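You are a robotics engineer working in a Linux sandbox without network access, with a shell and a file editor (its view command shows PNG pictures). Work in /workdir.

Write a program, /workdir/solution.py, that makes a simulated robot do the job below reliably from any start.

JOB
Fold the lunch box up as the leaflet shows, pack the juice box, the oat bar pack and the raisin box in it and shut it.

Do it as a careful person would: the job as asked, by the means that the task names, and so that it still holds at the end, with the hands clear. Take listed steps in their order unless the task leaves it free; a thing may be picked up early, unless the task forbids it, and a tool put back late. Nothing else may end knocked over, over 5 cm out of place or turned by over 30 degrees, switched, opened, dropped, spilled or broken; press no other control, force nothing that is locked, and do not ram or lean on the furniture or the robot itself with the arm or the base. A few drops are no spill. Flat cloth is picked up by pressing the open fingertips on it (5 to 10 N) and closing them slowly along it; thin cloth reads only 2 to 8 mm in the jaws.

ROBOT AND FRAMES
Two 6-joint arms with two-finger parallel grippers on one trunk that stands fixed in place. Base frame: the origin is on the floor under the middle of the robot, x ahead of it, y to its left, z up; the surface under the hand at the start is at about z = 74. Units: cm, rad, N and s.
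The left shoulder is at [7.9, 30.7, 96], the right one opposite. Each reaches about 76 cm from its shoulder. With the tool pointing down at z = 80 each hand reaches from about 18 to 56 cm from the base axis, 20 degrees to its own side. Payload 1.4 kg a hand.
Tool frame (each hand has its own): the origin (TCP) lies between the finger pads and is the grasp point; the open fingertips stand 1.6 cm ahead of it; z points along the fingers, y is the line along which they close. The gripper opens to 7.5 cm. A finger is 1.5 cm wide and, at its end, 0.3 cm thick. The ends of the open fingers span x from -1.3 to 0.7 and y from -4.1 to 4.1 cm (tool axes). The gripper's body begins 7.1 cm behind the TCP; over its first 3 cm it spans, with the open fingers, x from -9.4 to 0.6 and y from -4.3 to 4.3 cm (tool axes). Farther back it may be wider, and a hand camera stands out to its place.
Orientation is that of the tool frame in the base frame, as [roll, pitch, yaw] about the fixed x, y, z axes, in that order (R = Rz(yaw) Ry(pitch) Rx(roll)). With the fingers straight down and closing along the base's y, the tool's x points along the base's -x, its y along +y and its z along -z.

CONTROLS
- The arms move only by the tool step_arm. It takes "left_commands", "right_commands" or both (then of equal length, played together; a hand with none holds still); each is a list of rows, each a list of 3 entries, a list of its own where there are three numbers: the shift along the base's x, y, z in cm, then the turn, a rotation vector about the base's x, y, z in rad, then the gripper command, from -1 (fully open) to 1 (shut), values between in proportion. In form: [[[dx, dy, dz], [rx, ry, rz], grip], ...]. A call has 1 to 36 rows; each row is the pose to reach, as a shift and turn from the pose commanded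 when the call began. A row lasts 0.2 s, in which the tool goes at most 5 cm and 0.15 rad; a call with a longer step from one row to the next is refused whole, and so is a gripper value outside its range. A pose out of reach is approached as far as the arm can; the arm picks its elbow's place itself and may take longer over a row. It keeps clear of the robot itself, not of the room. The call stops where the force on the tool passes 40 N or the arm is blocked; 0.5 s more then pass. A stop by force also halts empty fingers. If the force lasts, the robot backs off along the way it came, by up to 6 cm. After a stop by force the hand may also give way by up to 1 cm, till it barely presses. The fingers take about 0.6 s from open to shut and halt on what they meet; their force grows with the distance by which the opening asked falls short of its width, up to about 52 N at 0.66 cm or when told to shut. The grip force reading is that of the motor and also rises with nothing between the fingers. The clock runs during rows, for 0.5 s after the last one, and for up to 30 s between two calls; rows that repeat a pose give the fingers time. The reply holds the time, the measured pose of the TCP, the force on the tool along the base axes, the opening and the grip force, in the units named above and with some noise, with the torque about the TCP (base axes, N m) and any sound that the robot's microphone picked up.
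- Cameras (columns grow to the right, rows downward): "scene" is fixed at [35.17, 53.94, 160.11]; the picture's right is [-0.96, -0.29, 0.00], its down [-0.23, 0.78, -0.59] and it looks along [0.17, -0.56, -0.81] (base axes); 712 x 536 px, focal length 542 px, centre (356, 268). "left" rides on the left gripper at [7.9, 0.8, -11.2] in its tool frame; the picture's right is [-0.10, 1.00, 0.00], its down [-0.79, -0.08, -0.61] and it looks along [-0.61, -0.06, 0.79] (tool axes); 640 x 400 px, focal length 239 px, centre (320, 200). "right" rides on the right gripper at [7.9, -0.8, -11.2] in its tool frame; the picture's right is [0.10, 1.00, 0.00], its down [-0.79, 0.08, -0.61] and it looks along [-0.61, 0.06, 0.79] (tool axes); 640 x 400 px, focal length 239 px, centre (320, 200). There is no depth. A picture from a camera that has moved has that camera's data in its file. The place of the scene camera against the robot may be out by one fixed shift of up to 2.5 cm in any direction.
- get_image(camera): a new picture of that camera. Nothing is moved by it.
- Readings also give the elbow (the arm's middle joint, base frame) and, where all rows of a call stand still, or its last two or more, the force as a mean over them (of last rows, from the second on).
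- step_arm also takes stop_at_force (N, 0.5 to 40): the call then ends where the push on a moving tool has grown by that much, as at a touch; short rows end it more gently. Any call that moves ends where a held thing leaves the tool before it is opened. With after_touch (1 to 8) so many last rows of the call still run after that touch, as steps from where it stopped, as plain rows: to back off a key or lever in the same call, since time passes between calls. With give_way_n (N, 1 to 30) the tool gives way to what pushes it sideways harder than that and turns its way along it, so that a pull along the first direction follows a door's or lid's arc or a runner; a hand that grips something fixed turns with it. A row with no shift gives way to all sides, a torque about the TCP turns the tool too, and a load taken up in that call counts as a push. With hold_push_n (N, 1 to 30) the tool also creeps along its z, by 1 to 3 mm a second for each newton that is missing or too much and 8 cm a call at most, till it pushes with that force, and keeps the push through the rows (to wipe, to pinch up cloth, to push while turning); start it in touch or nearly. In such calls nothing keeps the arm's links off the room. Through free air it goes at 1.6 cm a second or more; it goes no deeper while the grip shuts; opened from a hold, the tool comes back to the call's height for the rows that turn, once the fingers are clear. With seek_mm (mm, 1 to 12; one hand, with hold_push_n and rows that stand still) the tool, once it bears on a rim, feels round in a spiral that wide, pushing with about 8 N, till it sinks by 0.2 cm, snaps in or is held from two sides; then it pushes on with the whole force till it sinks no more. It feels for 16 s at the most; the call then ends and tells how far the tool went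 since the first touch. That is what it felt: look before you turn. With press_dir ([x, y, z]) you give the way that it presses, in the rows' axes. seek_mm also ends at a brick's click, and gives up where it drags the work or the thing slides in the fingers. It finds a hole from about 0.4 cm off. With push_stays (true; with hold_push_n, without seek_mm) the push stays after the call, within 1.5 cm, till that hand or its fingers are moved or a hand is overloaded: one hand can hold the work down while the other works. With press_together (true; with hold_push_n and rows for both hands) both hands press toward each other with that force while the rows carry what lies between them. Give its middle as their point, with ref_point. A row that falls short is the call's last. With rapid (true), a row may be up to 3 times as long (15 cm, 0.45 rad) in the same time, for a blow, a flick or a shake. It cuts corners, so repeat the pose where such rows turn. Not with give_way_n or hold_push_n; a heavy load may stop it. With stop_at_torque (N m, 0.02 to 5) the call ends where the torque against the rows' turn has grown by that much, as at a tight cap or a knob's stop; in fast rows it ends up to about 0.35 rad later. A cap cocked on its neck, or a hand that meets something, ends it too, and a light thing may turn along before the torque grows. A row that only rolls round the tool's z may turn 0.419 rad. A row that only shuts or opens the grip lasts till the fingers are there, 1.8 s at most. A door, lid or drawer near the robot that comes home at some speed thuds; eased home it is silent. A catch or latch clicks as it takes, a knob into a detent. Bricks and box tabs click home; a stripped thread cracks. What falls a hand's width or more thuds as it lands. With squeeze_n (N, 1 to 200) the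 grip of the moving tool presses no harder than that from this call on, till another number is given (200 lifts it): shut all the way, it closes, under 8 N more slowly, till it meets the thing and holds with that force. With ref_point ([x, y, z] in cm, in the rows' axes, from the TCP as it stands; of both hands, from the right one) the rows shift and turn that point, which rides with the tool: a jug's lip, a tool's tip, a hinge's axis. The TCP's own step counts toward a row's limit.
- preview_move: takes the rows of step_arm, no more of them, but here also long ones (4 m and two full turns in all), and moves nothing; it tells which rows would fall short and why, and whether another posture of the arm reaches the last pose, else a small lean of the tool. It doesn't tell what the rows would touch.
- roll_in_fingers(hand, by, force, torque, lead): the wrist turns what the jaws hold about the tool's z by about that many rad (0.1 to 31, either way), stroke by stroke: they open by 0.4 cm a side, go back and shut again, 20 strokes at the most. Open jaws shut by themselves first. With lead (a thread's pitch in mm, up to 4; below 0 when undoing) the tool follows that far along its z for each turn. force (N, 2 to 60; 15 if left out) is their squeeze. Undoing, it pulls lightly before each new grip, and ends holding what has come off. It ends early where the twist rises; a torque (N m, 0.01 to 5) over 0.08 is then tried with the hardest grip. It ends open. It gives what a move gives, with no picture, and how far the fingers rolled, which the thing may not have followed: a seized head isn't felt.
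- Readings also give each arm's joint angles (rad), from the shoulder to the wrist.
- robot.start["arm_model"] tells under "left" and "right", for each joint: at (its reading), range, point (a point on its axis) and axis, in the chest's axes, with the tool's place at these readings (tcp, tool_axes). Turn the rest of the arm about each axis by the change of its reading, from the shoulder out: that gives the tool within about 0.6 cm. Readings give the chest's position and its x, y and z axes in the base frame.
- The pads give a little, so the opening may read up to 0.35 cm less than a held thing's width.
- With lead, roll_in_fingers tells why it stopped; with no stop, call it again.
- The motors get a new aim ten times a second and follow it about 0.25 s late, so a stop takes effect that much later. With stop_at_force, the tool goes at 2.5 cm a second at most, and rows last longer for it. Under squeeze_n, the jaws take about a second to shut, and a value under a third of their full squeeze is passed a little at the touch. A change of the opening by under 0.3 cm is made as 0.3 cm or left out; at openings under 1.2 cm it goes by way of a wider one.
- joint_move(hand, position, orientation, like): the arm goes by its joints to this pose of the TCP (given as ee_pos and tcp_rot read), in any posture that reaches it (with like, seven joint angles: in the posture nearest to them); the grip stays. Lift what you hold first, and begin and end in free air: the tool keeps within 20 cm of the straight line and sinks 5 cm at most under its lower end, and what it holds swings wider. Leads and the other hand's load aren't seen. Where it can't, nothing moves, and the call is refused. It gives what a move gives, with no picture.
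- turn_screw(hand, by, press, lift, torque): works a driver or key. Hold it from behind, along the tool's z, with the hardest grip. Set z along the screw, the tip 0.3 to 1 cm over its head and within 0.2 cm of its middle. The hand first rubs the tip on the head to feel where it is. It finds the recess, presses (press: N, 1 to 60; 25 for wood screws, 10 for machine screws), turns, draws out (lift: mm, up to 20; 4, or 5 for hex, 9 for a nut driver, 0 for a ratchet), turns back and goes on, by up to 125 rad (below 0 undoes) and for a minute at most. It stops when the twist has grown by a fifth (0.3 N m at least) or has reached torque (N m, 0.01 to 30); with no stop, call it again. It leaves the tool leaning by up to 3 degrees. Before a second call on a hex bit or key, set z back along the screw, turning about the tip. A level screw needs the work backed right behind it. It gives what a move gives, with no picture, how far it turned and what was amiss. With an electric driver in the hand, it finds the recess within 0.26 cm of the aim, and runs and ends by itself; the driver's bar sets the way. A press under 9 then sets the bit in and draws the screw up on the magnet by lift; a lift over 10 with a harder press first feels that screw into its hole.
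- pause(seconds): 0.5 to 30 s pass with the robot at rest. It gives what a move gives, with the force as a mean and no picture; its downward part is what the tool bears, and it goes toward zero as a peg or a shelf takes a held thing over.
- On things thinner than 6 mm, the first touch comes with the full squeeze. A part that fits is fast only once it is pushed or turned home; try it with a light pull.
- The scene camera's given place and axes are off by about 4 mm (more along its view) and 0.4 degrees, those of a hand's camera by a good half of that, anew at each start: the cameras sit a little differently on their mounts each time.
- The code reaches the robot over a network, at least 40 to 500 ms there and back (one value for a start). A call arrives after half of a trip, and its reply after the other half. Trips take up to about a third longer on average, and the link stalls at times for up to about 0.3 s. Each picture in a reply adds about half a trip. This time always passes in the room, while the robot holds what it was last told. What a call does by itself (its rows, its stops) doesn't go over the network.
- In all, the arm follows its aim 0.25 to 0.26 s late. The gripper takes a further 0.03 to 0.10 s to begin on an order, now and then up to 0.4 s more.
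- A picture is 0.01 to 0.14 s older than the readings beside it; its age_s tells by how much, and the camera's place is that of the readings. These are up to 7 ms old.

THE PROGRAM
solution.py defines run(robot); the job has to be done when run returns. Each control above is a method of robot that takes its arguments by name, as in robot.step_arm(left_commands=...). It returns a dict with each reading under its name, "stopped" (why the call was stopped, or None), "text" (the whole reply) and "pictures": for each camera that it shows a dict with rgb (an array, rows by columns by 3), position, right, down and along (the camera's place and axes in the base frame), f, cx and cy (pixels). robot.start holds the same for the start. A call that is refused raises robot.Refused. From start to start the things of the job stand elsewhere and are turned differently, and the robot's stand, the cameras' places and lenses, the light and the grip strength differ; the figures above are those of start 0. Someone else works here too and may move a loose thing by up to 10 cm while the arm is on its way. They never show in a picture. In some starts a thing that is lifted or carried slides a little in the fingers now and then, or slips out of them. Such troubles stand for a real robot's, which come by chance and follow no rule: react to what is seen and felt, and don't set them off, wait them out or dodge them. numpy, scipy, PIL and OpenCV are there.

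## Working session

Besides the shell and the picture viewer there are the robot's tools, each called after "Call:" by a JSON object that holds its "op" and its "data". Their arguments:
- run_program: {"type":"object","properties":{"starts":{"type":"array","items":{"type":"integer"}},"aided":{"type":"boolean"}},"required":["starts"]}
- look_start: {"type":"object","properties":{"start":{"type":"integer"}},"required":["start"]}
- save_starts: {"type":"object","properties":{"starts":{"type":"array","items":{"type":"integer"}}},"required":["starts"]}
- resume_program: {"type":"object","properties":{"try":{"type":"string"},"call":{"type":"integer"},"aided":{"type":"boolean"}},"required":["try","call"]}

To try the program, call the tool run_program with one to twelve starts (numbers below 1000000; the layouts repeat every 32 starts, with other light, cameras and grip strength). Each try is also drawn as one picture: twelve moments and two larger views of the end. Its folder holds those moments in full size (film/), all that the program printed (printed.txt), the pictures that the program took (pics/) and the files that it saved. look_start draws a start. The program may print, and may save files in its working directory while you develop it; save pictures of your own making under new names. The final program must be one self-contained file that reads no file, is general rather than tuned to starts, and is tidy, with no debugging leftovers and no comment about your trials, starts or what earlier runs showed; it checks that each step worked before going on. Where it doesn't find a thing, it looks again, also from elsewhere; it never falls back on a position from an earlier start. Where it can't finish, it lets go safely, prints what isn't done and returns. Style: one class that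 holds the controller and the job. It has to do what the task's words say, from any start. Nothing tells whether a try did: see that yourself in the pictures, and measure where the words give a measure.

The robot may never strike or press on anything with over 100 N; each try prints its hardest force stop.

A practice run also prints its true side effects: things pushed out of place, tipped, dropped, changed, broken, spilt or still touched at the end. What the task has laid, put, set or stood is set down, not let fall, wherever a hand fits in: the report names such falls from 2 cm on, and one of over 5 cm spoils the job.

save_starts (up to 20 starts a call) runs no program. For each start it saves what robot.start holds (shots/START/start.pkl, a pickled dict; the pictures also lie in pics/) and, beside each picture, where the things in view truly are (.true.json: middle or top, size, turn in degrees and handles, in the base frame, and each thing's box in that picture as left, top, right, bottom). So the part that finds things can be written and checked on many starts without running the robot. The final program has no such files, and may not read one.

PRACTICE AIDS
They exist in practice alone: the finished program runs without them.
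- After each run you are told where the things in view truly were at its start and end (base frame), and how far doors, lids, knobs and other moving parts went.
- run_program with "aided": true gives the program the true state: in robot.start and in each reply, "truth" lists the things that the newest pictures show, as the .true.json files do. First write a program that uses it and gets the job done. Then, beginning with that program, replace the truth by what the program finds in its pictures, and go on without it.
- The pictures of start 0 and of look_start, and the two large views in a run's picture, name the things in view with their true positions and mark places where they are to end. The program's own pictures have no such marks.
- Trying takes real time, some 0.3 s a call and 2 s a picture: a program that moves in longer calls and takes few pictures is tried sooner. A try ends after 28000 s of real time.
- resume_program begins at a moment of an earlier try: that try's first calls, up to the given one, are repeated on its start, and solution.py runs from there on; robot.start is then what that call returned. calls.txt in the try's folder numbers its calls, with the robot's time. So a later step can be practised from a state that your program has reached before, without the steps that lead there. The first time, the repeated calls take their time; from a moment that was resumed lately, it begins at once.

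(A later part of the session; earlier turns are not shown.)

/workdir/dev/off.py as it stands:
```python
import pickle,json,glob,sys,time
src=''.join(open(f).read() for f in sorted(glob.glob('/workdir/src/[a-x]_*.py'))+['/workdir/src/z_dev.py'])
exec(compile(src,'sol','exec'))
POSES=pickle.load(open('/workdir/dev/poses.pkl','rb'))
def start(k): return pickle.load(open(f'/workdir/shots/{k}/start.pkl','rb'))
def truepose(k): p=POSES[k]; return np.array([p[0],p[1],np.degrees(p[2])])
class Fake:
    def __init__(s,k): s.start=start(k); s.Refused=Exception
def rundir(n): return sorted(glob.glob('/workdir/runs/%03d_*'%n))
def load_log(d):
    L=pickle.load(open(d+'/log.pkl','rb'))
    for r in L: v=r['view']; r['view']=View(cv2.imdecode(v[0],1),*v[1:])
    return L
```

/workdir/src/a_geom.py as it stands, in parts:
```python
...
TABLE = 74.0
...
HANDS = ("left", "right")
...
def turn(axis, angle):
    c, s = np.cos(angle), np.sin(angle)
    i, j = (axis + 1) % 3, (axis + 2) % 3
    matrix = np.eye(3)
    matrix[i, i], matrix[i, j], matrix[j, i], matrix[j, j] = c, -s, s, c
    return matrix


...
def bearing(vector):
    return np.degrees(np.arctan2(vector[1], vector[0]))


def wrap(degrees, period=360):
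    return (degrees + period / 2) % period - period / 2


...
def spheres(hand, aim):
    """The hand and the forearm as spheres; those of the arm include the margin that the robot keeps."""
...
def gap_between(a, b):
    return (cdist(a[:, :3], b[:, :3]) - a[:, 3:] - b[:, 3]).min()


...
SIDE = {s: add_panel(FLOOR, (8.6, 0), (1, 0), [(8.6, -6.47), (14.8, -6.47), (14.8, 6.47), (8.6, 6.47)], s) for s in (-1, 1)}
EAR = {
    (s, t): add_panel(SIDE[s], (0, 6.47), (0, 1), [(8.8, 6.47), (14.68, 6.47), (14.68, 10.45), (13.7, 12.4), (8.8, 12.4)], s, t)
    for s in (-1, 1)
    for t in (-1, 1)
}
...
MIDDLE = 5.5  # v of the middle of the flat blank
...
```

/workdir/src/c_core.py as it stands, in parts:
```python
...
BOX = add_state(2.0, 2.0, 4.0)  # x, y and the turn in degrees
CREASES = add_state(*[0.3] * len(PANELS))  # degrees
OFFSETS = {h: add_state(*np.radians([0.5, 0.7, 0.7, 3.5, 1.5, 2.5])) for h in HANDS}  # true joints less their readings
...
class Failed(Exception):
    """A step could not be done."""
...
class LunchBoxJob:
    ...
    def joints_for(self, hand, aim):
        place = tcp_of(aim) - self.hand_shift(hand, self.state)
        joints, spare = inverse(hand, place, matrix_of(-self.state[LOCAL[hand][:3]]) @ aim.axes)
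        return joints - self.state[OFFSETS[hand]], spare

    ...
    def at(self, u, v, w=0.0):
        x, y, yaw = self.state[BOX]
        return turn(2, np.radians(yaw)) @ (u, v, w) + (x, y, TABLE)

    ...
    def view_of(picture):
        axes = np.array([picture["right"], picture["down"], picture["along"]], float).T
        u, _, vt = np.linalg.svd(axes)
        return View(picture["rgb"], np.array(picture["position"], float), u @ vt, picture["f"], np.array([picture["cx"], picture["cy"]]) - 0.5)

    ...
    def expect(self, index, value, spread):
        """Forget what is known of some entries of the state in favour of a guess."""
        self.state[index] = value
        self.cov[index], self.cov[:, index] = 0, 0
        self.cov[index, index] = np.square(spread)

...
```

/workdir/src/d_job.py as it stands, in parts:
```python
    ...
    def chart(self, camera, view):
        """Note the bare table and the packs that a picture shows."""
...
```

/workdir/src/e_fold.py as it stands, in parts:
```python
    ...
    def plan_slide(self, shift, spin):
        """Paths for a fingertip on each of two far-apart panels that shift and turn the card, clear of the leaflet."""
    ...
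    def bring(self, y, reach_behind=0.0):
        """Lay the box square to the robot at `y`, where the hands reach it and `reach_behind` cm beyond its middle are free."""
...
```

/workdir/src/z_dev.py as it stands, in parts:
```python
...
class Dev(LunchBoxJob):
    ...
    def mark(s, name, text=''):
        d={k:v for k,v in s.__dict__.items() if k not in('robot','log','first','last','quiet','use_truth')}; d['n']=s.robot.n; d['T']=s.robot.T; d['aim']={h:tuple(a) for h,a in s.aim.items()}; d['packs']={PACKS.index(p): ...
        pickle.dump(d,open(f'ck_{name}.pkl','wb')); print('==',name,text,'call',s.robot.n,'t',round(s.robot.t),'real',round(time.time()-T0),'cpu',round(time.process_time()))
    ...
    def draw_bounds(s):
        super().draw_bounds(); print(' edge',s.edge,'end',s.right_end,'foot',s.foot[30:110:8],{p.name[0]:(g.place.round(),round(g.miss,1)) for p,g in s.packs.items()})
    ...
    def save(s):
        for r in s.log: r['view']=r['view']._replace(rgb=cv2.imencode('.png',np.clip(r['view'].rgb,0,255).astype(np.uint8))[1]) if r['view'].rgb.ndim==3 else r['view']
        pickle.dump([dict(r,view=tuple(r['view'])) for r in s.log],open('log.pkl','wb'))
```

```bash
cd /workdir/dev; cat > t21.py <<'EOF'
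exec(open('off.py').read())
import io,contextlib
B={}
for k in [int(a) for a in sys.argv[1:]] or range(32):
    j=Dev(Fake(k)); j.expect(BOX,truepose(k),.3)
    for c,p in j.robot.start['pictures'].items():
        v=j.view_of(p); j.chart(c,v._replace(rgb=v.rgb*j.gains[c]))
    LunchBoxJob.draw_bounds(j)
    j.foot[:]=max(52,j.edge+38)
    out=[]; t=time.time()
    def slide(shift,spin):
        paths=j.plan_slide(shift,np.clip(spin,-60,60))
        if len(paths['left'])<2: paths=j.plan_slide(shift,0)
        if len(paths['left'])<2: raise Failed('stuck')
        before,after=(np.array([paths[h][i].tip for h in HANDS]) for i in (0,-1))
        turned = wrap(bearing(after[0] - after[1]) - bearing(before[0] - before[1]))
        j.state[BOX[:2]] = (after.mean(0) + turn(2, np.radians(turned)) @ (j.at(0, 0) - before.mean(0)))[:2]
        j.state[BOX[2]] = wrap(j.state[BOX[2]] + turned)
        out.append('%d:%s'%(len(paths['left']),j.state[BOX].round().astype(int)))
    j.slide=slide
    try: j.bring(17,18.5); out.append('|'); j.state[CREASES[SIDE[1]]]=86; j.bring(17); out.append('|'); j.state[CREASES[[*SIDE.values(),*EAR.values()]]]=86; j.bring(5)
    except Failed as e: out.append(str(e))
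    print(k,'e%.0f'%j.edge,truepose(k).round().astype(int),*out,'%.0fs'%(time.time()-t),flush=True)
EOF
(python3 t21.py $(seq 0 15) > o1.txt &) ; python3 t21.py $(seq 16 31) > o2.txt; sleep 20; cat o1.txt o2.txt | sed 's/\[ */[/g; s/  */ /g'
```

```text
0 e26 [44 -3 31] 13:[39 17 0] | | 13:[39 5 0] 2s
1 e30 [48 16 -6] 13:[39 17 0] | | 13:[39 5 0] 2s
2 e20 [49 13 26] 13:[39 17 0] | | 13:[39 5 0] 2s
3 e22 [42 22 -172] 13:[28 25 -112] 13:[31 19 -52] 13:[39 17 0] | | 13:[39 5 0] 5s
4 e22 [40 25 -41] 13:[39 17 0] | | 13:[39 5 0] 2s
5 e26 [47 8 130] 13:[42 21 70] 13:[40 17 10] 13:[39 17 0] | | 13:[39 5 0] 5s
6 e26 [38 10 -1] 13:[39 17 0] | | 13:[39 5 0] 2s
7 e24 [49 16 2] 13:[39 17 0] | | 13:[39 5 0] 2s
8 e26 [51 15 3] 13:[39 17 0] | | 13:[39 5 0] 2s
9 e26 [46 17 59] 13:[39 17 0] | | 13:[39 5 0] 2s
10 e30 [50 19 -22] 13:[39 17 0] | | 13:[39 5 0] 2s
11 e22 [40 26 46] 13:[39 17 0] | | 13:[39 5 0] 2s
12 e32 [47 32 39] 8:[43 23 16] 13:[41 17 0] | | 13:[40 5 0] 2s
13 e20 [34 17 -15] 13:[39 17 0] | | 13:[39 5 0] 2s
14 e16 [41 27 -4] 13:[36 17 0] | 13:[39 17 0] | 13:[39 5 0] 3s
15 e28 [43 18 -17] 13:[39 17 0] | | 13:[39 5 0] 2s
16 e30 [47 12 17] 13:[40 17 0] | | 13:[40 5 0] 2s
17 e26 [50 3 108] 13:[43 19 48] 13:[39 17 0] | | 13:[39 5 0] 4s
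18 e30 [48 25 -17] 13:[40 17 0] | | 13:[40 5 0] 1s
19 e20 [34 15 175] 13:[37 25 115] 13:[37 19 55] 13:[39 17 0] | | 13:[39 5 0] 5s
20 e30 [48 8 19] 13:[39 17 0] | | 13:[40 5 0] 2s
21 e24 [49 9 -7] 13:[39 17 0] | | 13:[39 5 0] 2s
22 e16 [39 14 13] 13:[36 17 0] | 13:[39 17 0] | 13:[39 5 0] 3s
23 e24 [50 23 179] 13:[41 25 119] 13:[41 20 59] 13:[39 17 0] | | 13:[39 5 0] 5s
24 e26 [43 17 -11] 13:[39 17 0] | | 13:[39 5 0] 2s
25 e24 [38 31 5] 13:[39 17 0] | | 13:[39 5 0] 1s
26 e26 [49 14 -23] 13:[39 17 0] | | 13:[39 5 0] 2s
27 e22 [40 15 -16] 13:[39 17 0] | | 13:[39 5 0] 2s
28 e18 [42 1 22] 13:[37 17 0] | 13:[39 17 0] | 13:[39 5 0] 3s
29 e32 [51 19 144] 13:[46 22 84] 13:[43 17 24] 13:[41 17 0] | | 13:[40 5 0] 4s
30 e18 [34 10 7] 13:[37 17 0] | 13:[39 17 0] | 13:[39 5 0] 3s
31 e16 [33 7 -21] 13:[35 17 0] | 13:[39 17 0] | 13:[39 5 0] 2s
```

```bash
cd /workdir; cat > dev/g1.py <<'EOF'
def run(robot):
    j=Dev(robot); j.last=4
    try: j.run(); j.mark('4')
    finally: j.save()
EOF
./mk g1
```

```text
(no output)
```

Call:
{"op": "run_program", "data": {"starts": [0,3], "aided": true}}

```text
start 0: the program ran to its end; ended at 385 s after 138 calls; force stops 0; side effects: none; picture: runs/089_start0/film.png
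truly, at the start (base frame, cm): lunch box middle [44.1, -2.6, 74.1], turned 31.0 degrees; juice box middle [42.5, -21.5, 75.6], turned 26.0 degrees; lunch box inside top [44.0, -2.5, 74.2], turned 31.0 degrees; oat bar pack middle [42.4, -34.4, 74.9], turned 26.0 degrees; raisin box middle [68.1, -14.0, 75.0], turned 148.0 degrees; lunch box left front ear middle [39.0, -16.7, 74.1], turned to 0.0 degrees (shut 90.0, open 0.0); lunch box lid flap middle [29.3, 21.6, 74.1], turned to -0.0 degrees (shut 90.0, open 0.0); lunch box left side middle [34.1, -8.7, 74.1], turned to 0.0 degrees (shut 90.0, open 0.0); lunch box right lid wing middle [42.9, 19.7, 74.1], turned to 0.0 degrees (shut 90.0, open 0.0); lunch box inner wall middle [52.6, -16.7, 74.1], turned to 0.0 degrees (shut 90.0, open 0.0); lunch box wall top middle [50.9, -13.8, 74.1], turned to 0.0 degrees (shut 90.0, open 0.0); lunch box front wall middle [49.2, -11.0, 74.1], turned to -0.0 degrees (shut 90.0, open 0.0); lunch box lid middle [34.0, 13.9, 74.1], turned to -0.0 degrees (shut 90.0, open 0.0); lunch box left back ear middle [29.2, -0.6, 74.1], turned to 0.0 degrees (shut 90.0, open 0.0); lunch box right back ear middle [49.1, 11.5, 74.1], turned to 0.0 degrees (shut 90.0, open 0.0); lunch box left lid wing middle [24.8, 8.7, 74.1], turned to 0.0 degrees (shut 90.0, open 0.0)
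truly, at the end (base frame, cm): lunch box middle [39.3, 14.3, 74.1], turned 2.0 degrees; juice box middle [31.1, -30.2, 75.5], turned 90.0 degrees; lunch box inside top [39.3, 14.4, 74.2], turned 2.0 degrees; oat bar pack middle [42.4, -34.4, 74.9], turned 26.0 degrees; raisin box middle [54.3, -30.3, 75.0], turned -90.0 degrees; lunch box lid flap middle [38.3, 42.6, 74.1], turned to 0.0 degrees (shut 90.0, open 0.0); lunch box lid middle [38.6, 33.6, 74.1], turned to -0.0 degrees (shut 90.0, open 0.0); lunch box left back ear middle [27.3, 23.3, 74.1], turned to 0.1 degrees (shut 90.0, open 0.0); lunch box back wall middle [39.0, 24.1, 74.1], turned to 0.0 degrees (shut 90.0, open 0.0); lunch box right lid wing middle [49.2, 34.3, 74.1], turned to 0.1 degrees (shut 90.0, open 0.0); lunch box right back ear middle [48.2, 24.0, 77.2], turned to -10.9 degrees (shut 90.0, open 0.0); lunch box left side middle [27.6, 13.9, 74.1], turned to 0.1 degrees (shut 90.0, open 0.0); lunch box right side middle [48.0, 14.6, 77.2], turned to 88.4 degrees (shut 90.0, open 0.0); lunch box left front ear middle [28.0, 4.5, 74.1], turned to 0.0 degrees (shut 90.0, open 0.0); lunch box front wall middle [39.7, 4.5, 74.1], turned to 0.0 degrees (shut 90.0, open 0.0)
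truly, parts that move: lunch box left front ear turns from 90 (shut) to 0 (open) degrees: 0 at the start, 0 to 0 on the way, 0 at the end; lunch box lid flap turns from 90 (shut) to 0 (open) degrees: -0 at the start, -0 to -0 on the way, 0 at the end; lunch box left side turns from 90 (shut) to 0 (open) degrees: 0 at the start, 0 to 0.1 on the way, 0.1 at the end; lunch box right lid wing turns from 90 (shut) to 0 (open) degrees: 0 at the start, 0 to 0.1 on the way, 0.1 at the end; lunch box inner wall turns from 90 (shut) to 0 (open) degrees: 0 at the start, 0 to 0.1 on the way, 0.1 at the end; lunch box wall top turns from 90 (shut) to 0 (open) degrees: 0 at the start, -0.1 to 0 on the way, -0.1 at the end; lunch box front wall turns from 90 (shut) to 0 (open) degrees: -0 at the start, -0 to 0.1 on the way, 0 at the end; lunch box lid turns from 90 (shut) to 0 (open) degrees: -0 at the start, -0.1 to -0 on the way, -0 at the end
.1] miss 0.25 (42.4 -34.4 74.9 yaw 26.0 t0)
 sight 29 j [ 42.8 -20.9  26.6] miss 0.13 (42.5 -21.5 75.6 yaw 26.0 t2)
 sight 31 j [ 42.8 -20.9  26.4] miss 0.10 (42.5 -21.5 75.6 yaw 26.0 t2)
 sight 39 j [ 31.3 -29.9  90.2] miss 0.18 (31.1 -30.2 75.5 yaw 90.0 t0)
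 sight 41 r [ 68.2 -13.1 150. ] miss 0.21 (68.1 -14.0 75.0 yaw 148.0 t0)
 sight 49 r [ 53.5 -20.3 -32.4] miss 0.16 (53.4 -20.8 75.0 yaw 148.0 t0)
 sight 51 r [ 53.6 -20.2 -32.4] miss 0.16 (53.4 -20.8 75.0 yaw 148.0 t0)
 sight 59 r [ 54.4 -29.7  90.3] miss 0.17 (54.3 -30.3 75.0 yaw -90.0 t0)
== 2 the far side call 59 t 150 real 185 cpu 18
 look 62 l 213/224 box [37.2 -2.2 15.4] (37.6 -2.7 16.0 t0) 
fold_up: the box is not where it was
 look 67 s 248/310 box [37.6 -2.  15.6] (37.6 -2.7 16.0 t0) 
 look 69 l 215/241 box [37.6 -2.  15.6] (37.6 -2.7 16.0 t0) 
 look 72 r 233/247 box [37.6 -2.  15.6] (37.6 -2.7 16.0 t0) 
 look 75 l 194/212 box [37.6 -2.1 15.7] (37.6 -2.7 16.0 t0) 
 look 81 l 124/126 box [38.9 15.2  2.1] (39.2 14.1 2.0 t0) 
 look 82 r 171/191 box [38.9 15.   2. ] (39.2 14.1 2.0 t0) 
 look 85 r 180/205 box [39.  14.9  2.2] (39.2 14.1 2.0 t0) 
 look 90 l 121/145 box [39.  14.9  2.2] (39.3 14.3 2.0 t0) 
 look 100 l 126/155 box [39.1 15.   2.1] (39.3 14.3 2.0 t0) S+=38
 look 106 l 115/160 box [39.1 15.   2.4] (39.3 14.3 2.0 t0) S+=85(88) Ef+=0(-11) Eb+=-1(-11)
== 3 the near side call 109 t 304 real 429 cpu 37
   pin room 1.6
fold_up: there is no room to hold the card down
 look 112 s 228/253 box [39.2 14.9  2.3] (39.3 14.3 2.0 t0) S+=98(88) Eb+=-0(-11)
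 look 114 l 194/252 box [39.2 14.9  2.2] (39.3 14.3 2.0 t0) S+=98(88) Ef+=0(-11) Eb+=-0(-11)
 look 117 r 171/233 box [39.2 14.8  2.2] (39.3 14.3 2.0 t0) S+=98(88) Ef+=0(-11) Eb+=-0(-11)
   pin room 1.3
fold_up: there is no room to hold the card down
 look 121 s 232/260 box [39.2 14.9  2.3] (39.3 14.3 2.0 t0) S+=98(88) Eb+=-0(-11)
 look 123 l 193/249 box [39.3 14.9  2.2] (39.3 14.3 2.0 t0) S+=98(88) Ef+=1(-11) Eb+=-0(-11)
 look 126 r 182/244 box [39.3 14.9  2.2] (39.3 14.3 2.0 t0) S+=98(88) Ef+=0(-11)
   pin room 1.3
fold_up: there is no room to hold the card down
 look 130 s 227/255 box [39.3 14.9  2.3] (39.3 14.3 2.0 t0) S+=98(88) Eb+=-0(-11)
 look 132 l 197/254 box [39.3 14.9  2.2] (39.3 14.3 2.0 t0) S+=98(88) Ef+=1(-11) Eb+=-0(-11)
 look 135 r 178/242 box [39.3 14.9  2.2] (39.3 14.3 2.0 t0) S+=98(88) Ef+=1(-11) Eb+=-0(-11)
   pin room 1.3
fold_up: there is no room to hold the card down
Not done: the near side
== 4  call 138 t 385 real 542 cpu 59

start 3: the program ran to its end; ended at 628 s after 233 calls; force stops 3, the hardest at 44 N; side effects: none; picture: runs/089_start3/film.png
truly, at the start (base frame, cm): lunch box middle [41.6, 22.4, 74.1], turned -172.0 degrees; juice box middle [30.9, -11.3, 75.5], turned -65.0 degrees; lunch box inside top [41.6, 22.3, 74.2], turned -172.0 degrees; oat bar pack middle [47.5, -24.5, 74.9], turned -148.0 degrees; raisin box middle [28.5, -21.9, 75.0], turned -29.0 degrees; lunch box right lid wing middle [34.0, 1.5, 74.1], turned to 0.0 degrees (shut 90.0, open 0.0); lunch box right side middle [30.0, 20.8, 74.1], turned to -0.0 degrees (shut 90.0, open 0.0); lunch box right back ear middle [31.4, 11.5, 74.1], turned to 0.0 degrees (shut 90.0, open 0.0); lunch box lid flap middle [45.7, -5.6, 74.1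], turned to -0.0 degrees (shut 90.0, open 0.0); lunch box lid middle [44.4, 3.4, 74.1], turned to 0.0 degrees (shut 90.0, open 0.0); lunch box right front ear middle [28.7, 30.1, 74.1], turned to -0.0 degrees (shut 90.0, open 0.0); lunch box back wall middle [43.0, 12.7, 74.1], turned to -0.0 degrees (shut 90.0, open 0.0); lunch box front wall middle [40.2, 32.2, 74.1], turned to -0.0 degrees (shut 90.0, open 0.0); lunch box wall top middle [39.7, 35.5, 74.1], turned to -0.0 degrees (shut 90.0, open 0.0); lunch box left lid wing middle [54.9, 4.5, 74.1], turned to 0.0 degrees (shut 90.0, open 0.0); lunch box inner wall middle [39.2, 38.7, 74.1], turned to -0.0 degrees (shut 90.0, open 0.0)
truly, at the end (base frame, cm): lunch box middle [35.2, 13.8, 74.1], turned -5.0 degrees; juice box middle [50.7, -29.6, 75.5], turned -90.0 degrees; lunch box inside top [35.2, 13.9, 74.2], turned -5.0 degrees; oat bar pack middle [36.1, -29.5, 74.9], turned -91.0 degrees; raisin box middle [42.9, -29.3, 75.0], turned 90.0 degrees; lunch box left lid wing middle [26.4, 34.2, 74.1], turned to 0.1 degrees (shut 90.0, open 0.0); lunch box lid flap middle [37.7, 41.9, 74.1], turned to 0.0 degrees (shut 90.0, open 0.0); lunch box lid middle [36.9, 33.0, 74.1], turned to 0.0 degrees (shut 90.0, open 0.0); lunch box left back ear middle [24.4, 24.2, 74.1], turned to 0.2 degrees (shut 90.0, open 0.0); lunch box back wall middle [36.1, 23.5, 74.1], turned to -0.0 degrees (shut 90.0, open 0.0); lunch box right lid wing middle [47.5, 32.4, 74.1], turned to 0.1 degrees (shut 90.0, open 0.0); lunch box right back ear middle [45.4, 22.2, 77.1], turned to -12.8 degrees (shut 90.0, open 0.0); lunch box left side middle [23.5, 14.8, 74.1], turned to 0.1 degrees (shut 90.0, open 0.0); lunch box right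 side middle [43.9, 13.0, 77.2], turned to 87.4 degrees (shut 90.0, open 0.0); lunch box front wall middle [34.3, 4.0, 74.1], turned to 0.0 degrees (shut 90.0, open 0.0)
truly, parts that move: lunch box right lid wing turns from 90 (shut) to 0 (open) degrees: 0 at the start, 0 to 0.1 on the way, 0.1 at the end; lunch box right side turns from 90 (shut) to 0 (open) degrees: -0 at the start, -0 to 149.3 on the way, 87.4 at the end; lunch box right back ear turns from 90 (shut) to 0 (open) degrees: 0 at the start, -27.7 to 0.2 on the way, -12.8 at the end; lunch box lid flap turns from 90 (shut) to 0 (open) degrees: -0 at the start, -0 to 0.2 on the way, 0 at the end; lunch box lid turns from 90 (shut) to 0 (open) degrees: 0 at the start, -0.1 to 0 on the way, 0 at the end; lunch box right front ear turns from 90 (shut) to 0 (open) degrees: -0 at the start, -27.7 to 0.1 on the way, -12.9 at the end; lunch box back wall turns from 90 (shut) to 0 (open) degrees: -0 at the start, -0 to 0.1 on the way, -0 at the end; lunch box front wall turns from 90 (shut) to 0 (open) degrees: -0 at the start, -0 to 0.1 on the way, 0 at the end
 far': '2, the hardest at 44 N'}
 look 200 l 101/119 box [35.3 14.2 -6.5] (35.0 14.4 -7.0 t0) Ef+=-1(-13)
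   ! 201 {'stops so far': '2, the hardest at 44 N'}
   ! 202 {'stops so far': '2, the hardest at 44 N'}
   ! 203 {'stops so far': '2, the hardest at 44 N'}
   ! 204 {'stops so far': '2, the hardest at 44 N'}
   ! 205 {'stops so far': '2, the hardest at 44 N'}
 look 206 l 115/134 box [38.2 17.  -1.9] (37.9 16.9 -2.0 t0) Ef+=-1(-13)
 look 207 r 142/188 box [38.1 17.  -2.1] (37.9 16.9 -2.0 t0) Ef+=-1(-13) Eb+=1(-13)
   pin room 2.0
   ! 208 {'stops so far': '2, the hardest at 44 N'}
   ! 209 {'stops so far': '2, the hardest at 44 N'}
 look 210 r 172/219 box [38.1 17.  -2.1] (37.9 16.9 -2.0 t0) Ef+=-1(-13) Eb+=1(-13)
   ! 211 {'stops so far': '2, the hardest at 44 N'}
   ! 212 {'stops so far': '2, the hardest at 44 N'}
   ! 213 {'stops so far': '2, the hardest at 44 N'}
   ! 214 {'stops so far': '2, the hardest at 44 N'}
 look 215 l 87/103 box [38.1 17.  -2. ] (38.0 17.1 -2.0 t0) Ef+=-1(-13) Eb+=1(-13)
   ! 216 {'stops so far': '2, the hardest at 44 N'}
   ! 217 {'left ': 'row 9 (row 9: the arm would meet the other arm; short by 1.1 cm and 0.035 rad)', 'stops so far': '2, the hardest at 44 
fold_up: left hand out of reach, approached as far as the arm can
   ! 218 {'stops so far': '2, the hardest at 44 N'}
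   ! 219 {'stops so far': '2, the hardest at 44 N'}
   ! 220 {'stops so far': '2, the hardest at 44 N'}
   ! 221 {'stops so far': '2, the hardest at 44 N'}
 look 222 s 98/189 BAD [38.1 17.  -2. ] (35.2 13.8 -5.0 t0) Eb+=1(-13)
   ! 223 {'stops so far': '2, the hardest at 44 N'}
 look 224 l 133/165 box [35.6 13.6 -4.8] (35.2 13.8 -5.0 t0) Ef+=-1(-13) Eb+=1(-13)
   ! 225 {'stops so far': '2, the hardest at 44 N'}
   ! 226 {'stops so far': '2, the hardest at 44 N'}
 look 227 r 167/252 box [35.4 13.5 -4.7] (35.2 13.8 -5.0 t0) Ef+=-1(-13)
   ! 228 {'stops so far': '2, the hardest at 44 N'}
   ! 229 {'stopped': 'stopped in row 17 (right hand): the force on the tool passed its limit at 40 N (the readings are from after the stop)
fold_up: stopped in row 17 (right hand): the force on the tool passed its limit at 40 N (the readings are from after the stop); the commanded pose is now the measured one
   ! 230 {'stops so far': '3, the hardest at 44 N'}
   ! 231 {'stops so far': '3, the hardest at 44 N'}
   ! 232 {'stops so far': '3, the hardest at 44 N'}
   ! 233 {'stops so far': '3, the hardest at 44 N'}
Not done: the near side
== 4  call 233 t 628 real 881 cpu 86
```

```bash
cd /workdir; grep -v "{'stops so far" runs/089_start3/printed.txt | cut -c1-200 | grep -v " sight" | tail -n +12 | head -90; head -20 runs/089_start0/printed.txt | cut -c1-250
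```

```text
 edge 22.5 end -57.0 foot [89. 89. 89. 73. 72. 71. 70. 69. 69. 89.] {'j': (array([ 31., -12., 113.]), np.float64(0.1)), 'o': (array([ 47., -25., 216.]), np.float64(0.6)), 'r': (array([ 28., -22., -32.
== 1 making room call 25 t 62 real 79 cpu 16
put_aside: the raisin box is not in the jaws
 look 47 s 172/240 box [  41.8   22.3 -171.7] (41.6 22.4 -172.0 t0) 
 look 49 l 240/249 box [  41.8   22.3 -171.7] (41.6 22.4 -172.0 t0) 
 look 52 r 235/247 box [  41.8   22.3 -171.7] (41.6 22.4 -172.0 t0) 
== 2 the far side call 79 t 204 real 260 cpu 25
 look 82 l 110/133 box [  41.8   22.3 -171.7] (41.6 22.4 -172.0 t0) 
 look 88 l 204/234 box [  33.6   25.4 -114.4] (33.7 25.1 -114.0 t0) 
 look 89 r 137/148 box [  34.    25.4 -114. ] (33.7 25.1 -114.0 t0) 
 look 92 l 80/90 box [  34.    25.3 -114.2] (33.7 25.1 -114.0 t0) 
   ! 96 {'stopped': 'stopped in row 9 (left hand): the force on the tool passed its limit at 40 N (the readings are from after the stop); 
fold_up: stopped in row 9 (left hand): the force on the tool passed its limit at 40 N (the readings are from after the stop); the commanded pose is now the measured one
 look 101 s 131/210 BAD [  34.    25.3 -114.2] (35.5 21.9 -92.0 t0) 
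 look 103 l 215/227 box [ 35.5  21.9 -91.9] (35.5 21.9 -92.0 t0) 
 look 106 r 249/258 box [ 35.5  21.7 -92.1] (35.5 21.9 -92.0 t0) 
 look 109 l 64/64 box [ 35.6  21.7 -92. ] (35.5 21.9 -92.0 t0) 
 look 115 l 102/109 box [ 35.3  20.7 -42. ] (35.2 20.3 -42.0 t0) 
 look 116 r 146/149 box [ 35.5  20.4 -41.9] (35.2 20.3 -42.0 t0) 
 look 119 l 67/88 box [ 35.5  20.3 -41.9] (35.2 20.3 -42.0 t0) 
 look 125 l 132/132 box [37.6 17.9 -6.1] (37.3 17.8 -6.0 t0) 
 look 126 r 116/126 box [38.1 17.9 -5.6] (37.3 17.8 -6.0 t0) 
 look 129 l 118/120 box [38.1 17.9 -5.6] (37.3 17.8 -6.0 t0) 
 look 135 l 149/151 box [38.6 17.3 -2.6] (38.0 17.2 -3.0 t0) 
 look 136 r 165/177 box [38.4 17.2 -2.9] (38.0 17.2 -3.0 t0) 
 look 139 r 190/225 box [38.4 17.2 -2.9] (38.0 17.2 -3.0 t0) 
 look 144 l 133/157 box [38.4 17.2 -2.9] (38.0 17.2 -3.0 t0) 
 look 154 l 128/159 box [38.4 17.2 -2.7] (38.0 17.2 -3.0 t0) S+=33
 look 160 l 107/165 box [38.5 17.2 -2.5] (38.0 17.2 -3.0 t0) S+=86(89) Ef+=-0(-13) Eb+=1(-13)
== 3 the near side call 163 t 438 real 647 cpu 55
   pin room 2.0
 look 165 r 160/215 box [38.4 17.2 -2.6] (38.1 17.3 -3.0 t0) Ef+=-0(-13) Eb+=1(-13)
 look 170 l 90/102 box [38.5 17.2 -2.5] (38.2 17.4 -3.0 t0) Ef+=-0(-13) Eb+=1(-13)
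   ! 172 {'left ': 'row 9 (row 9: the arm would meet the other arm; short by 1.2 cm and 0.052 rad)', 'stops so far': '1, the hardest at 40 
fold_up: left hand out of reach, approached as far as the arm can
 look 177 s 113/198 BAD [38.5 17.2 -2.5] (35.0 14.4 -7.0 t0) Eb+=1(-13)
 look 179 l 123/156 box [35.5 14.  -6.4] (35.0 14.4 -7.0 t0) Ef+=-0(-13) Eb+=1(-13)
 look 182 r 156/238 box [35.2 14.  -6.4] (35.0 14.4 -7.0 t0) Ef+=-1(-13)
 look 185 l 62/81 box [35.2 14.1 -6.3] (35.0 14.4 -7.0 t0) Ef+=-1(-13) Eb+=1(-13)
   ! 187 {'stopped': 'stopped in row 2 (right hand): the force on the tool passed its limit at 44 N (the readings are from after the stop);
fold_up: stopped in row 2 (right hand): the force on the tool passed its limit at 44 N (the readings are from after the stop); the commanded pose is now the measured one
 look 192 s 145/239 box [35.4 14.1 -6.5] (35.0 14.4 -7.0 t0) Eb+=1(-13)
 look 194 l 225/261 box [35.3 14.1 -6.5] (35.0 14.4 -7.0 t0) Ef+=-1(-13) Eb+=1(-13)
 look 197 r 213/255 box [35.4 14.1 -6.5] (35.0 14.4 -7.0 t0) Ef+=-1(-13) Eb+=0(-13)
 look 200 l 101/119 box [35.3 14.2 -6.5] (35.0 14.4 -7.0 t0) Ef+=-1(-13)
 look 206 l 115/134 box [38.2 17.  -1.9] (37.9 16.9 -2.0 t0) Ef+=-1(-13)
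 look 207 r 142/188 box [38.1 17.  -2.1] (37.9 16.9 -2.0 t0) Ef+=-1(-13) Eb+=1(-13)
   pin room 2.0
 look 210 r 172/219 box [38.1 17.  -2.1] (37.9 16.9 -2.0 t0) Ef+=-1(-13) Eb+=1(-13)
 look 215 l 87/103 box [38.1 17.  -2. ] (38.0 17.1 -2.0 t0) Ef+=-1(-13) Eb+=1(-13)
   ! 217 {'left ': 'row 9 (row 9: the arm would meet the other arm; short by 1.1 cm and 0.035 rad)', 'stops so far': '2, the hardest at 44 
fold_up: left hand out of reach, approached as far as the arm can
 look 222 s 98/189 BAD [38.1 17.  -2. ] (35.2 13.8 -5.0 t0) Eb+=1(-13)
 look 224 l 133/165 box [35.6 13.6 -4.8] (35.2 13.8 -5.0 t0) Ef+=-1(-13) Eb+=1(-13)
 look 227 r 167/252 box [35.4 13.5 -4.7] (35.2 13.8 -5.0 t0) Ef+=-1(-13)
   ! 229 {'stopped': 'stopped in row 17 (right hand): the force on the tool passed its limit at 40 N (the readings are from after the stop)
fold_up: stopped in row 17 (right hand): the force on the tool passed its limit at 40 N (the readings are from after the stop); the commanded pose is now the measured one
Not done: the near side
== 4  call 233 t 628 real 881 cpu 86
== 0 finding the blank call 0 t 0 real 0 cpu 1
 look 2 s 258/314 box [44.7 -0.9 31.2] (44.1 -2.6 31.0 t0) 
 look 4 l 185/214 box [44.2 -1.2 31.2] (44.1 -2.6 31.0 t0) 
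 look 6 l 160/185 box [44.3 -1.3 31.3] (44.1 -2.6 31.0 t0) 
 look 8 l 160/195 box [44.2 -1.5 31.3] (44.1 -2.6 31.0 t0) 
 look 10 l 118/143 box [44.3 -1.5 31.4] (44.1 -2.6 31.0 t0) 
 look 15 r 204/213 box [44.2 -1.8 31.2] (44.1 -2.6 31.0 t0) 
 look 17 r 134/148 box [44.1 -1.8 31.3] (44.1 -2.6 31.0 t0) 
 look 19 r 183/207 box [44.1 -1.9 31.3] (44.1 -2.6 31.0 t0) 
 look 21 r 182/225 box [44.2 -1.9 31.3] (44.1 -2.6 31.0 t0) 
 look 25 s 258/311 box [44.1 -1.9 31.3] (44.1 -2.6 31.0 t0) 
 edge 26.5 end -56.0 foot [89. 89. 89. 78. 67. 69. 71. 74. 76. 89.] {'j': (array([ 43., -21.,  26.]), np.float64(0.2)), 'o': (array([ 43., -34., 206.]), np.float64(0.3)), 'r': (array([ 68., -13., 151.]), np.float64(0.2))}
== 1 making room call 25 t 62 real 77 cpu 15
 sight 27 o [ 42.7 -33.9  26.1] miss 0.25 (42.4 -34.4 74.9 yaw 26.0 t0)
 sight 29 j [ 42.8 -20.9  26.6] miss 0.13 (42.5 -21.5 75.6 yaw 26.0 t2)
 sight 31 j [ 42.8 -20.9  26.4] miss 0.10 (42.5 -21.5 75.6 yaw 26.0 t2)
 sight 39 j [ 31.3 -29.9  90.2] miss 0.18 (31.1 -30.2 75.5 yaw 90.0 t0)
 sight 41 r [ 68.2 -13.1 150. ] miss 0.21 (68.1 -14.0 75.0 yaw 148.0 t0)
 sight 49 r [ 53.5 -20.3 -32.4] miss 0.16 (53.4 -20.8 75.0 yaw 148.0 t0)
 sight 51 r [ 53.6 -20.2 -32.4] miss 0.16 (53.4 -20.8 75.0 yaw 148.0 t0)
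```

```bash
cd /workdir; grep " sight" runs/089_start3/printed.txt | head -12; ls runs/089_start3/pics | tr '\n' ' ' | sed 's/[0-9a-z_]*.json //g'; ls runs/089_start3/film; cat mont
```

```text
 sight 27 o [ 47.4 -24.8 211.7] miss 0.29 (47.5 -24.5 74.9 yaw -148.0 t0)
 sight 29 o [ 47.5 -24.9  32.2] miss 0.25 (47.5 -24.5 74.9 yaw -148.0 t0)
 sight 37 o [ 35.8 -29.9  89.1] miss 0.29 (36.1 -29.5 74.9 yaw -91.0 t0)
 sight 39 r [ 28.5 -22.3 -29. ] miss 0.17 (28.5 -21.9 75.0 yaw -29.0 t0)
 sight 41 r [ 28.4 -22.2 -28.6] miss 0.18 (28.5 -21.9 75.0 yaw -29.0 t0)
 sight 55 r [ 27.2 -30.9 133.6] miss 0.61 (26.7 -30.5 75.0 yaw -31.0 t0)
 sight 57 r [ 26.6 -31.  -32.2] miss 0.26 (26.7 -30.5 75.0 yaw -31.0 t0)
 sight 59 r [ 26.2 -30.9 149.3] miss 0.14 (26.7 -30.5 75.0 yaw -31.0 t0)
 sight 67 r [ 42.6 -29.8  90.3] miss 0.20 (42.9 -29.3 75.0 yaw 90.0 t0)
 sight 69 j [ 30.8 -11.7 -64.4] miss 0.16 (30.9 -11.3 75.5 yaw -65.0 t0)
 sight 71 j [ 30.8 -11.8 115.9] miss 0.16 (30.9 -11.3 75.5 yaw -65.0 t0)
 sight 79 j [ 50.5 -30.   90.2] miss 0.20 (50.7 -29.6 75.5 yaw -90.0 t0)
000_left.png 000_right.png 000_scene.png 002_scene.png 005_left.png 007_left.png 010_left.png 012_left.png 015_left.png 019_right.png 021_right.png 024_right.png 026_right.png 029_right.png 031_scene.png 034_right.png 036_right.png 048_right.png 050_right.png 053_right.png 061_scene.png 063_left.png 067_right.png 071_right.png 073_right.png 076_right.png 086_right.png 088_right.png 090_right.png 100_right.png 104_left.png 111_left.png 112_right.png 116_left.png 126_scene.png 128_left.png 132_right.png 135_left.png 142_left.png 143_right.png 147_left.png 153_left.png 154_right.png 158_left.png 165_left.png 166_right.png 169_right.png 175_left.png 186_left.png 193_left.png 199_right.png 205_left.png 213_scene.png 215_left.png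 218_right.png 222_left.png 229_scene.png 231_left.png 234_right.png 237_left.png 244_left.png 245_right.png 248_right.png 253_left.png 261_scene.png 263_left.png 266_right.png 00_0s.png
01_30s.png
02_62s.png
03_102s.png
04_127s.png
05_172s.png
06_223s.png
07_274s.png
08_343s.png
09_475s.png
10_544s.png
11_628s.png
#!/usr/bin/env python3
# mont run cols scale items...   items: pic numbers like 15 or 15:x0,y0,x1,y1
import sys,glob,cv2,numpy as np
run=sys.argv[1]
run=sorted(glob.glob('/workdir/runs/*'),key=lambda p:int(p.split('/')[-1].split('_')[0]))[int(run)] if run.startswith('-') else glob.glob(f'/workdir/runs/{int(run):03d}_*')[0]
cols=int(sys.argv[2]);sc=float(sys.argv[3]);ims=[]
items=sys.argv[4:] or [p.split('/')[-1][:-4] for p in sorted(glob.glob(run+'/pics/*.png')) if not p.split('/')[-1].startswith('000')]
for it in items:
    n,_,crop=it.partition(':')
    f=(glob.glob(f'{run}/pics/{int(n):03d}_*.png') if n.isdigit() else glob.glob(f'{run}/pics/{n}.png')+glob.glob(f'{run}/{n}*.png')+glob.glob(f'{run}/{n}*.jpg'))[0]
    im=cv2.imread(f)
    if crop: a,b,c,d=map(int,crop.split(','));im=im[b:d,a:c]
    im=cv2.resize(im,None,fx=sc,fy=sc,interpolation=cv2.INTER_CUBIC if sc>1 else cv2.INTER_AREA)
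    cv2.putText(im,f.split('/')[-1][:-4],(4,16),0,.55,(0,255,255),1,cv2.LINE_AA);ims.append(im)
h=max(i.shape[0] for i in ims);w=max(i.shape[1] for i in ims)
W=np.zeros((h*((len(ims)+cols-1)//cols),w*cols,3),np.uint8)
for k,i in enumerate(ims): W[k//cols*h:k//cols*h+i.shape[0],k%cols*w:k%cols*w+i.shape[1]]=i
cv2.imwrite('/workdir/dev/v.png',W)
```

View /workdir/runs/089_start3/film.png

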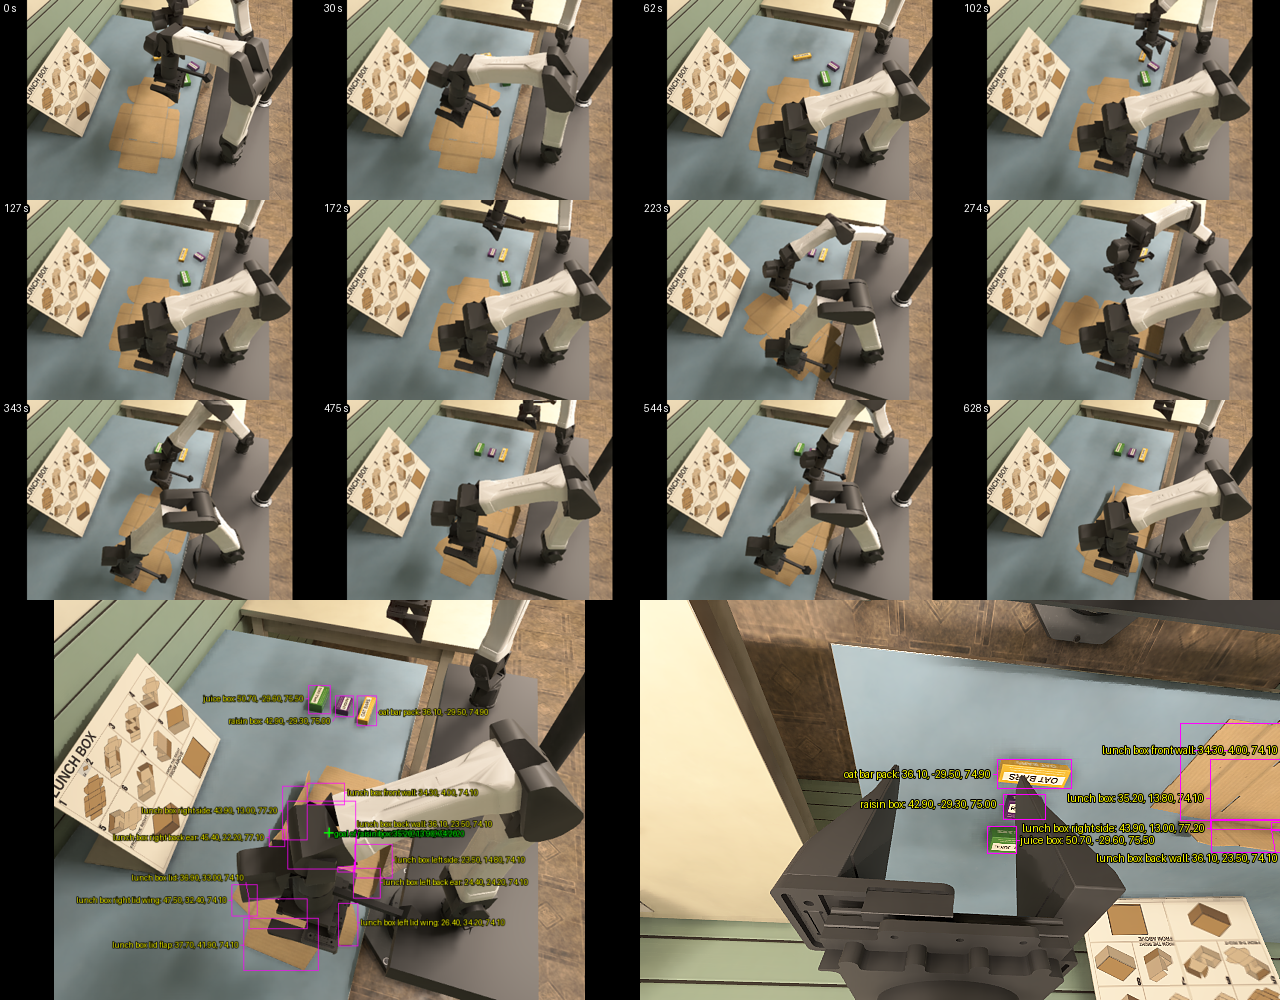

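```bash
cd /workdir/dev; cat > t22.py <<'EOF'
exec(open('off.py').read())
j=Dev(Fake(3),'/workdir/runs/089_start3/ck_3.pkl')
print('offsets',{h:np.degrees(j.state[OFFSETS[h]]) for h in HANDS})
for box,tgt,spin in (((35.2,14.1,-6.3),(39.3,17),6.3),((35.3,14.2,-6.5),(39.3,17),6.5),((35.4,13.5,-4.7),(39.3,17),4.7),((34,25.3,-114.2),(39.3,17),60)):
    j.state[BOX]=box
    if spin==60: j.state[CREASES]=0
    P=j.plan_slide((*np.add(tgt,(0,MIDDLE)),TABLE)-j.at(0,MIDDLE),spin)
    print(box)
    for h,p in P.items():
        for a in (p[0],p[len(p)//3],p[-1]): print('  ',h,a.tip,'face',round(bearing(-a.axes[:,0])),'lean',round(np.degrees(np.arccos(-a.axes[2,2]))),'q',np.degrees(j.joints_for(h,a)[0]).round(),round(j.joints_for(h,a)[1],1))
    print('  gap',[round(gap_between(spheres('left',a),spheres('right',b)),1) for a,b in zip(P['left'],P['right'])][::3])
EOF
python3 t22.py; sed -n '185,189p;228,231p' ../runs/089_start3/calls.txt
```

```text
offsets {'left': array([-0. ,  0.2, -0.2, -0. , -0.2, -2. ]), 'right': array([-0.2,  0.5, -0.3,  5.6,  0.4, -2.4])}
(35.2, 14.1, -6.3)
   left [38.3 42.3 74.2] face -1 lean 15 q [-19.  29. 123.  13.  91. -17.] 21.6
   left [38.6 43.4 74.2] face -1 lean 15 q [-20.  31. 121.  14.  91. -18.] 20.9
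   left [39.3 45.4 74.2] face -1 lean 15 q [-22.  33. 117.  15.  91. -20.] 19.6
   right [33.4 -2.3 74.2] face -1 lean 15 q [ 43.  31. 118.  10.  89.  46.] 19.7
   right [35.4 -1.4 74.2] face -1 lean 15 q [ 42.  34. 112.  13.  89.  45.] 17.7
   right [39.3  0.5 74.2] face -1 lean 15 q [41. 41. 99. 19. 89. 43.] 13.5
  gap [np.float64(32.2), np.float64(32.2), np.float64(32.2), np.float64(32.3), np.float64(32.3)]
(35.3, 14.2, -6.5)
   left [38.5 42.4 74.2] face -1 lean 15 q [-19.  30. 122.  13.  91. -17.] 21.4
   left [38.8 43.4 74.2] face -1 lean 15 q [-20.  31. 121.  14.  91. -18.] 20.8
   left [39.3 45.4 74.2] face -1 lean 15 q [-22.  33. 117.  15.  91. -20.] 19.6
   right [33.4 -2.1 74.2] face -1 lean 15 q [ 43.  31. 118.  10.  89.  46.] 19.6
   right [35.4 -1.3 74.2] face -1 lean 15 q [ 42.  35. 112.  13.  89.  45.] 17.6
   right [39.3  0.5 74.2] face -1 lean 15 q [41. 41. 99. 19. 89. 43.] 13.5
  gap [np.float64(32.1), np.float64(32.2), np.float64(32.2), np.float64(32.3), np.float64(32.3)]
(35.4, 13.5, -4.7)
   left [37.7 41.8 74.2] face -1 lean 15 q [-18.  28. 125.  12.  91. -16.] 22.3
   left [38.3 43.  74.2] face -1 lean 15 q [-20.  30. 122.  13.  91. -18.] 21.4
   left [39.3 45.4 74.2] face -1 lean 15 q [-22.  33. 117.  15.  91. -20.] 19.6
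   right [34.1 -2.9 74.2] face -1 lean 15 q [ 42.  31. 118.  10.  89.  44.] 19.7
   right [35.8 -1.8 74.2] face -1 lean 15 q [ 42.  34. 112.  13.  89.  44.] 17.6
   right [39.3  0.5 74.2] face -1 lean 15 q [41. 41. 99. 19. 89. 43.] 13.5
  gap [np.float64(32.4), np.float64(32.4), np.float64(32.3), np.float64(32.3), np.float64(32.3)]
(34, 25.3, -114.2)
   left [55.1 27.9 74.2] face 0 lean 15 q [ 2. 55. 74. 36. 90.  4.] 7.0
   left [52.5 32.9 74.2] face 0 lean 15 q [-3. 50. 84. 31. 90. -1.] 9.5
   left [43.1 38.8 74.2] face 0 lean 15 q [-12.  35. 113.  17.  90. -10.] 17.9
   right [29.2 14.6 74.2] face 0 lean 0 q [61. 67. 48. 58. 89. 63.] 2.3
   right [32.8 11.6 74.2] face -1 lean 15 q [55. 49. 85. 25. 89. 58.] 9.7
   right [41.7  9.8 74.2] face -1 lean 15 q [47. 58. 67. 34. 89. 49.] 5.5
  gap [np.float64(5.4), np.float64(13.3), np.float64(15.3), np.float64(16.6), np.float64(18.0)]
185 501.8 s get_image
186 503.9 s step_arm
187 505.0 s step_arm
188 507.3 s step_arm
189 509.9 s step_arm
228 612.9 s step_arm
229 617.7 s step_arm
230 619.3 s step_arm
231 621.6 s step_arm
```

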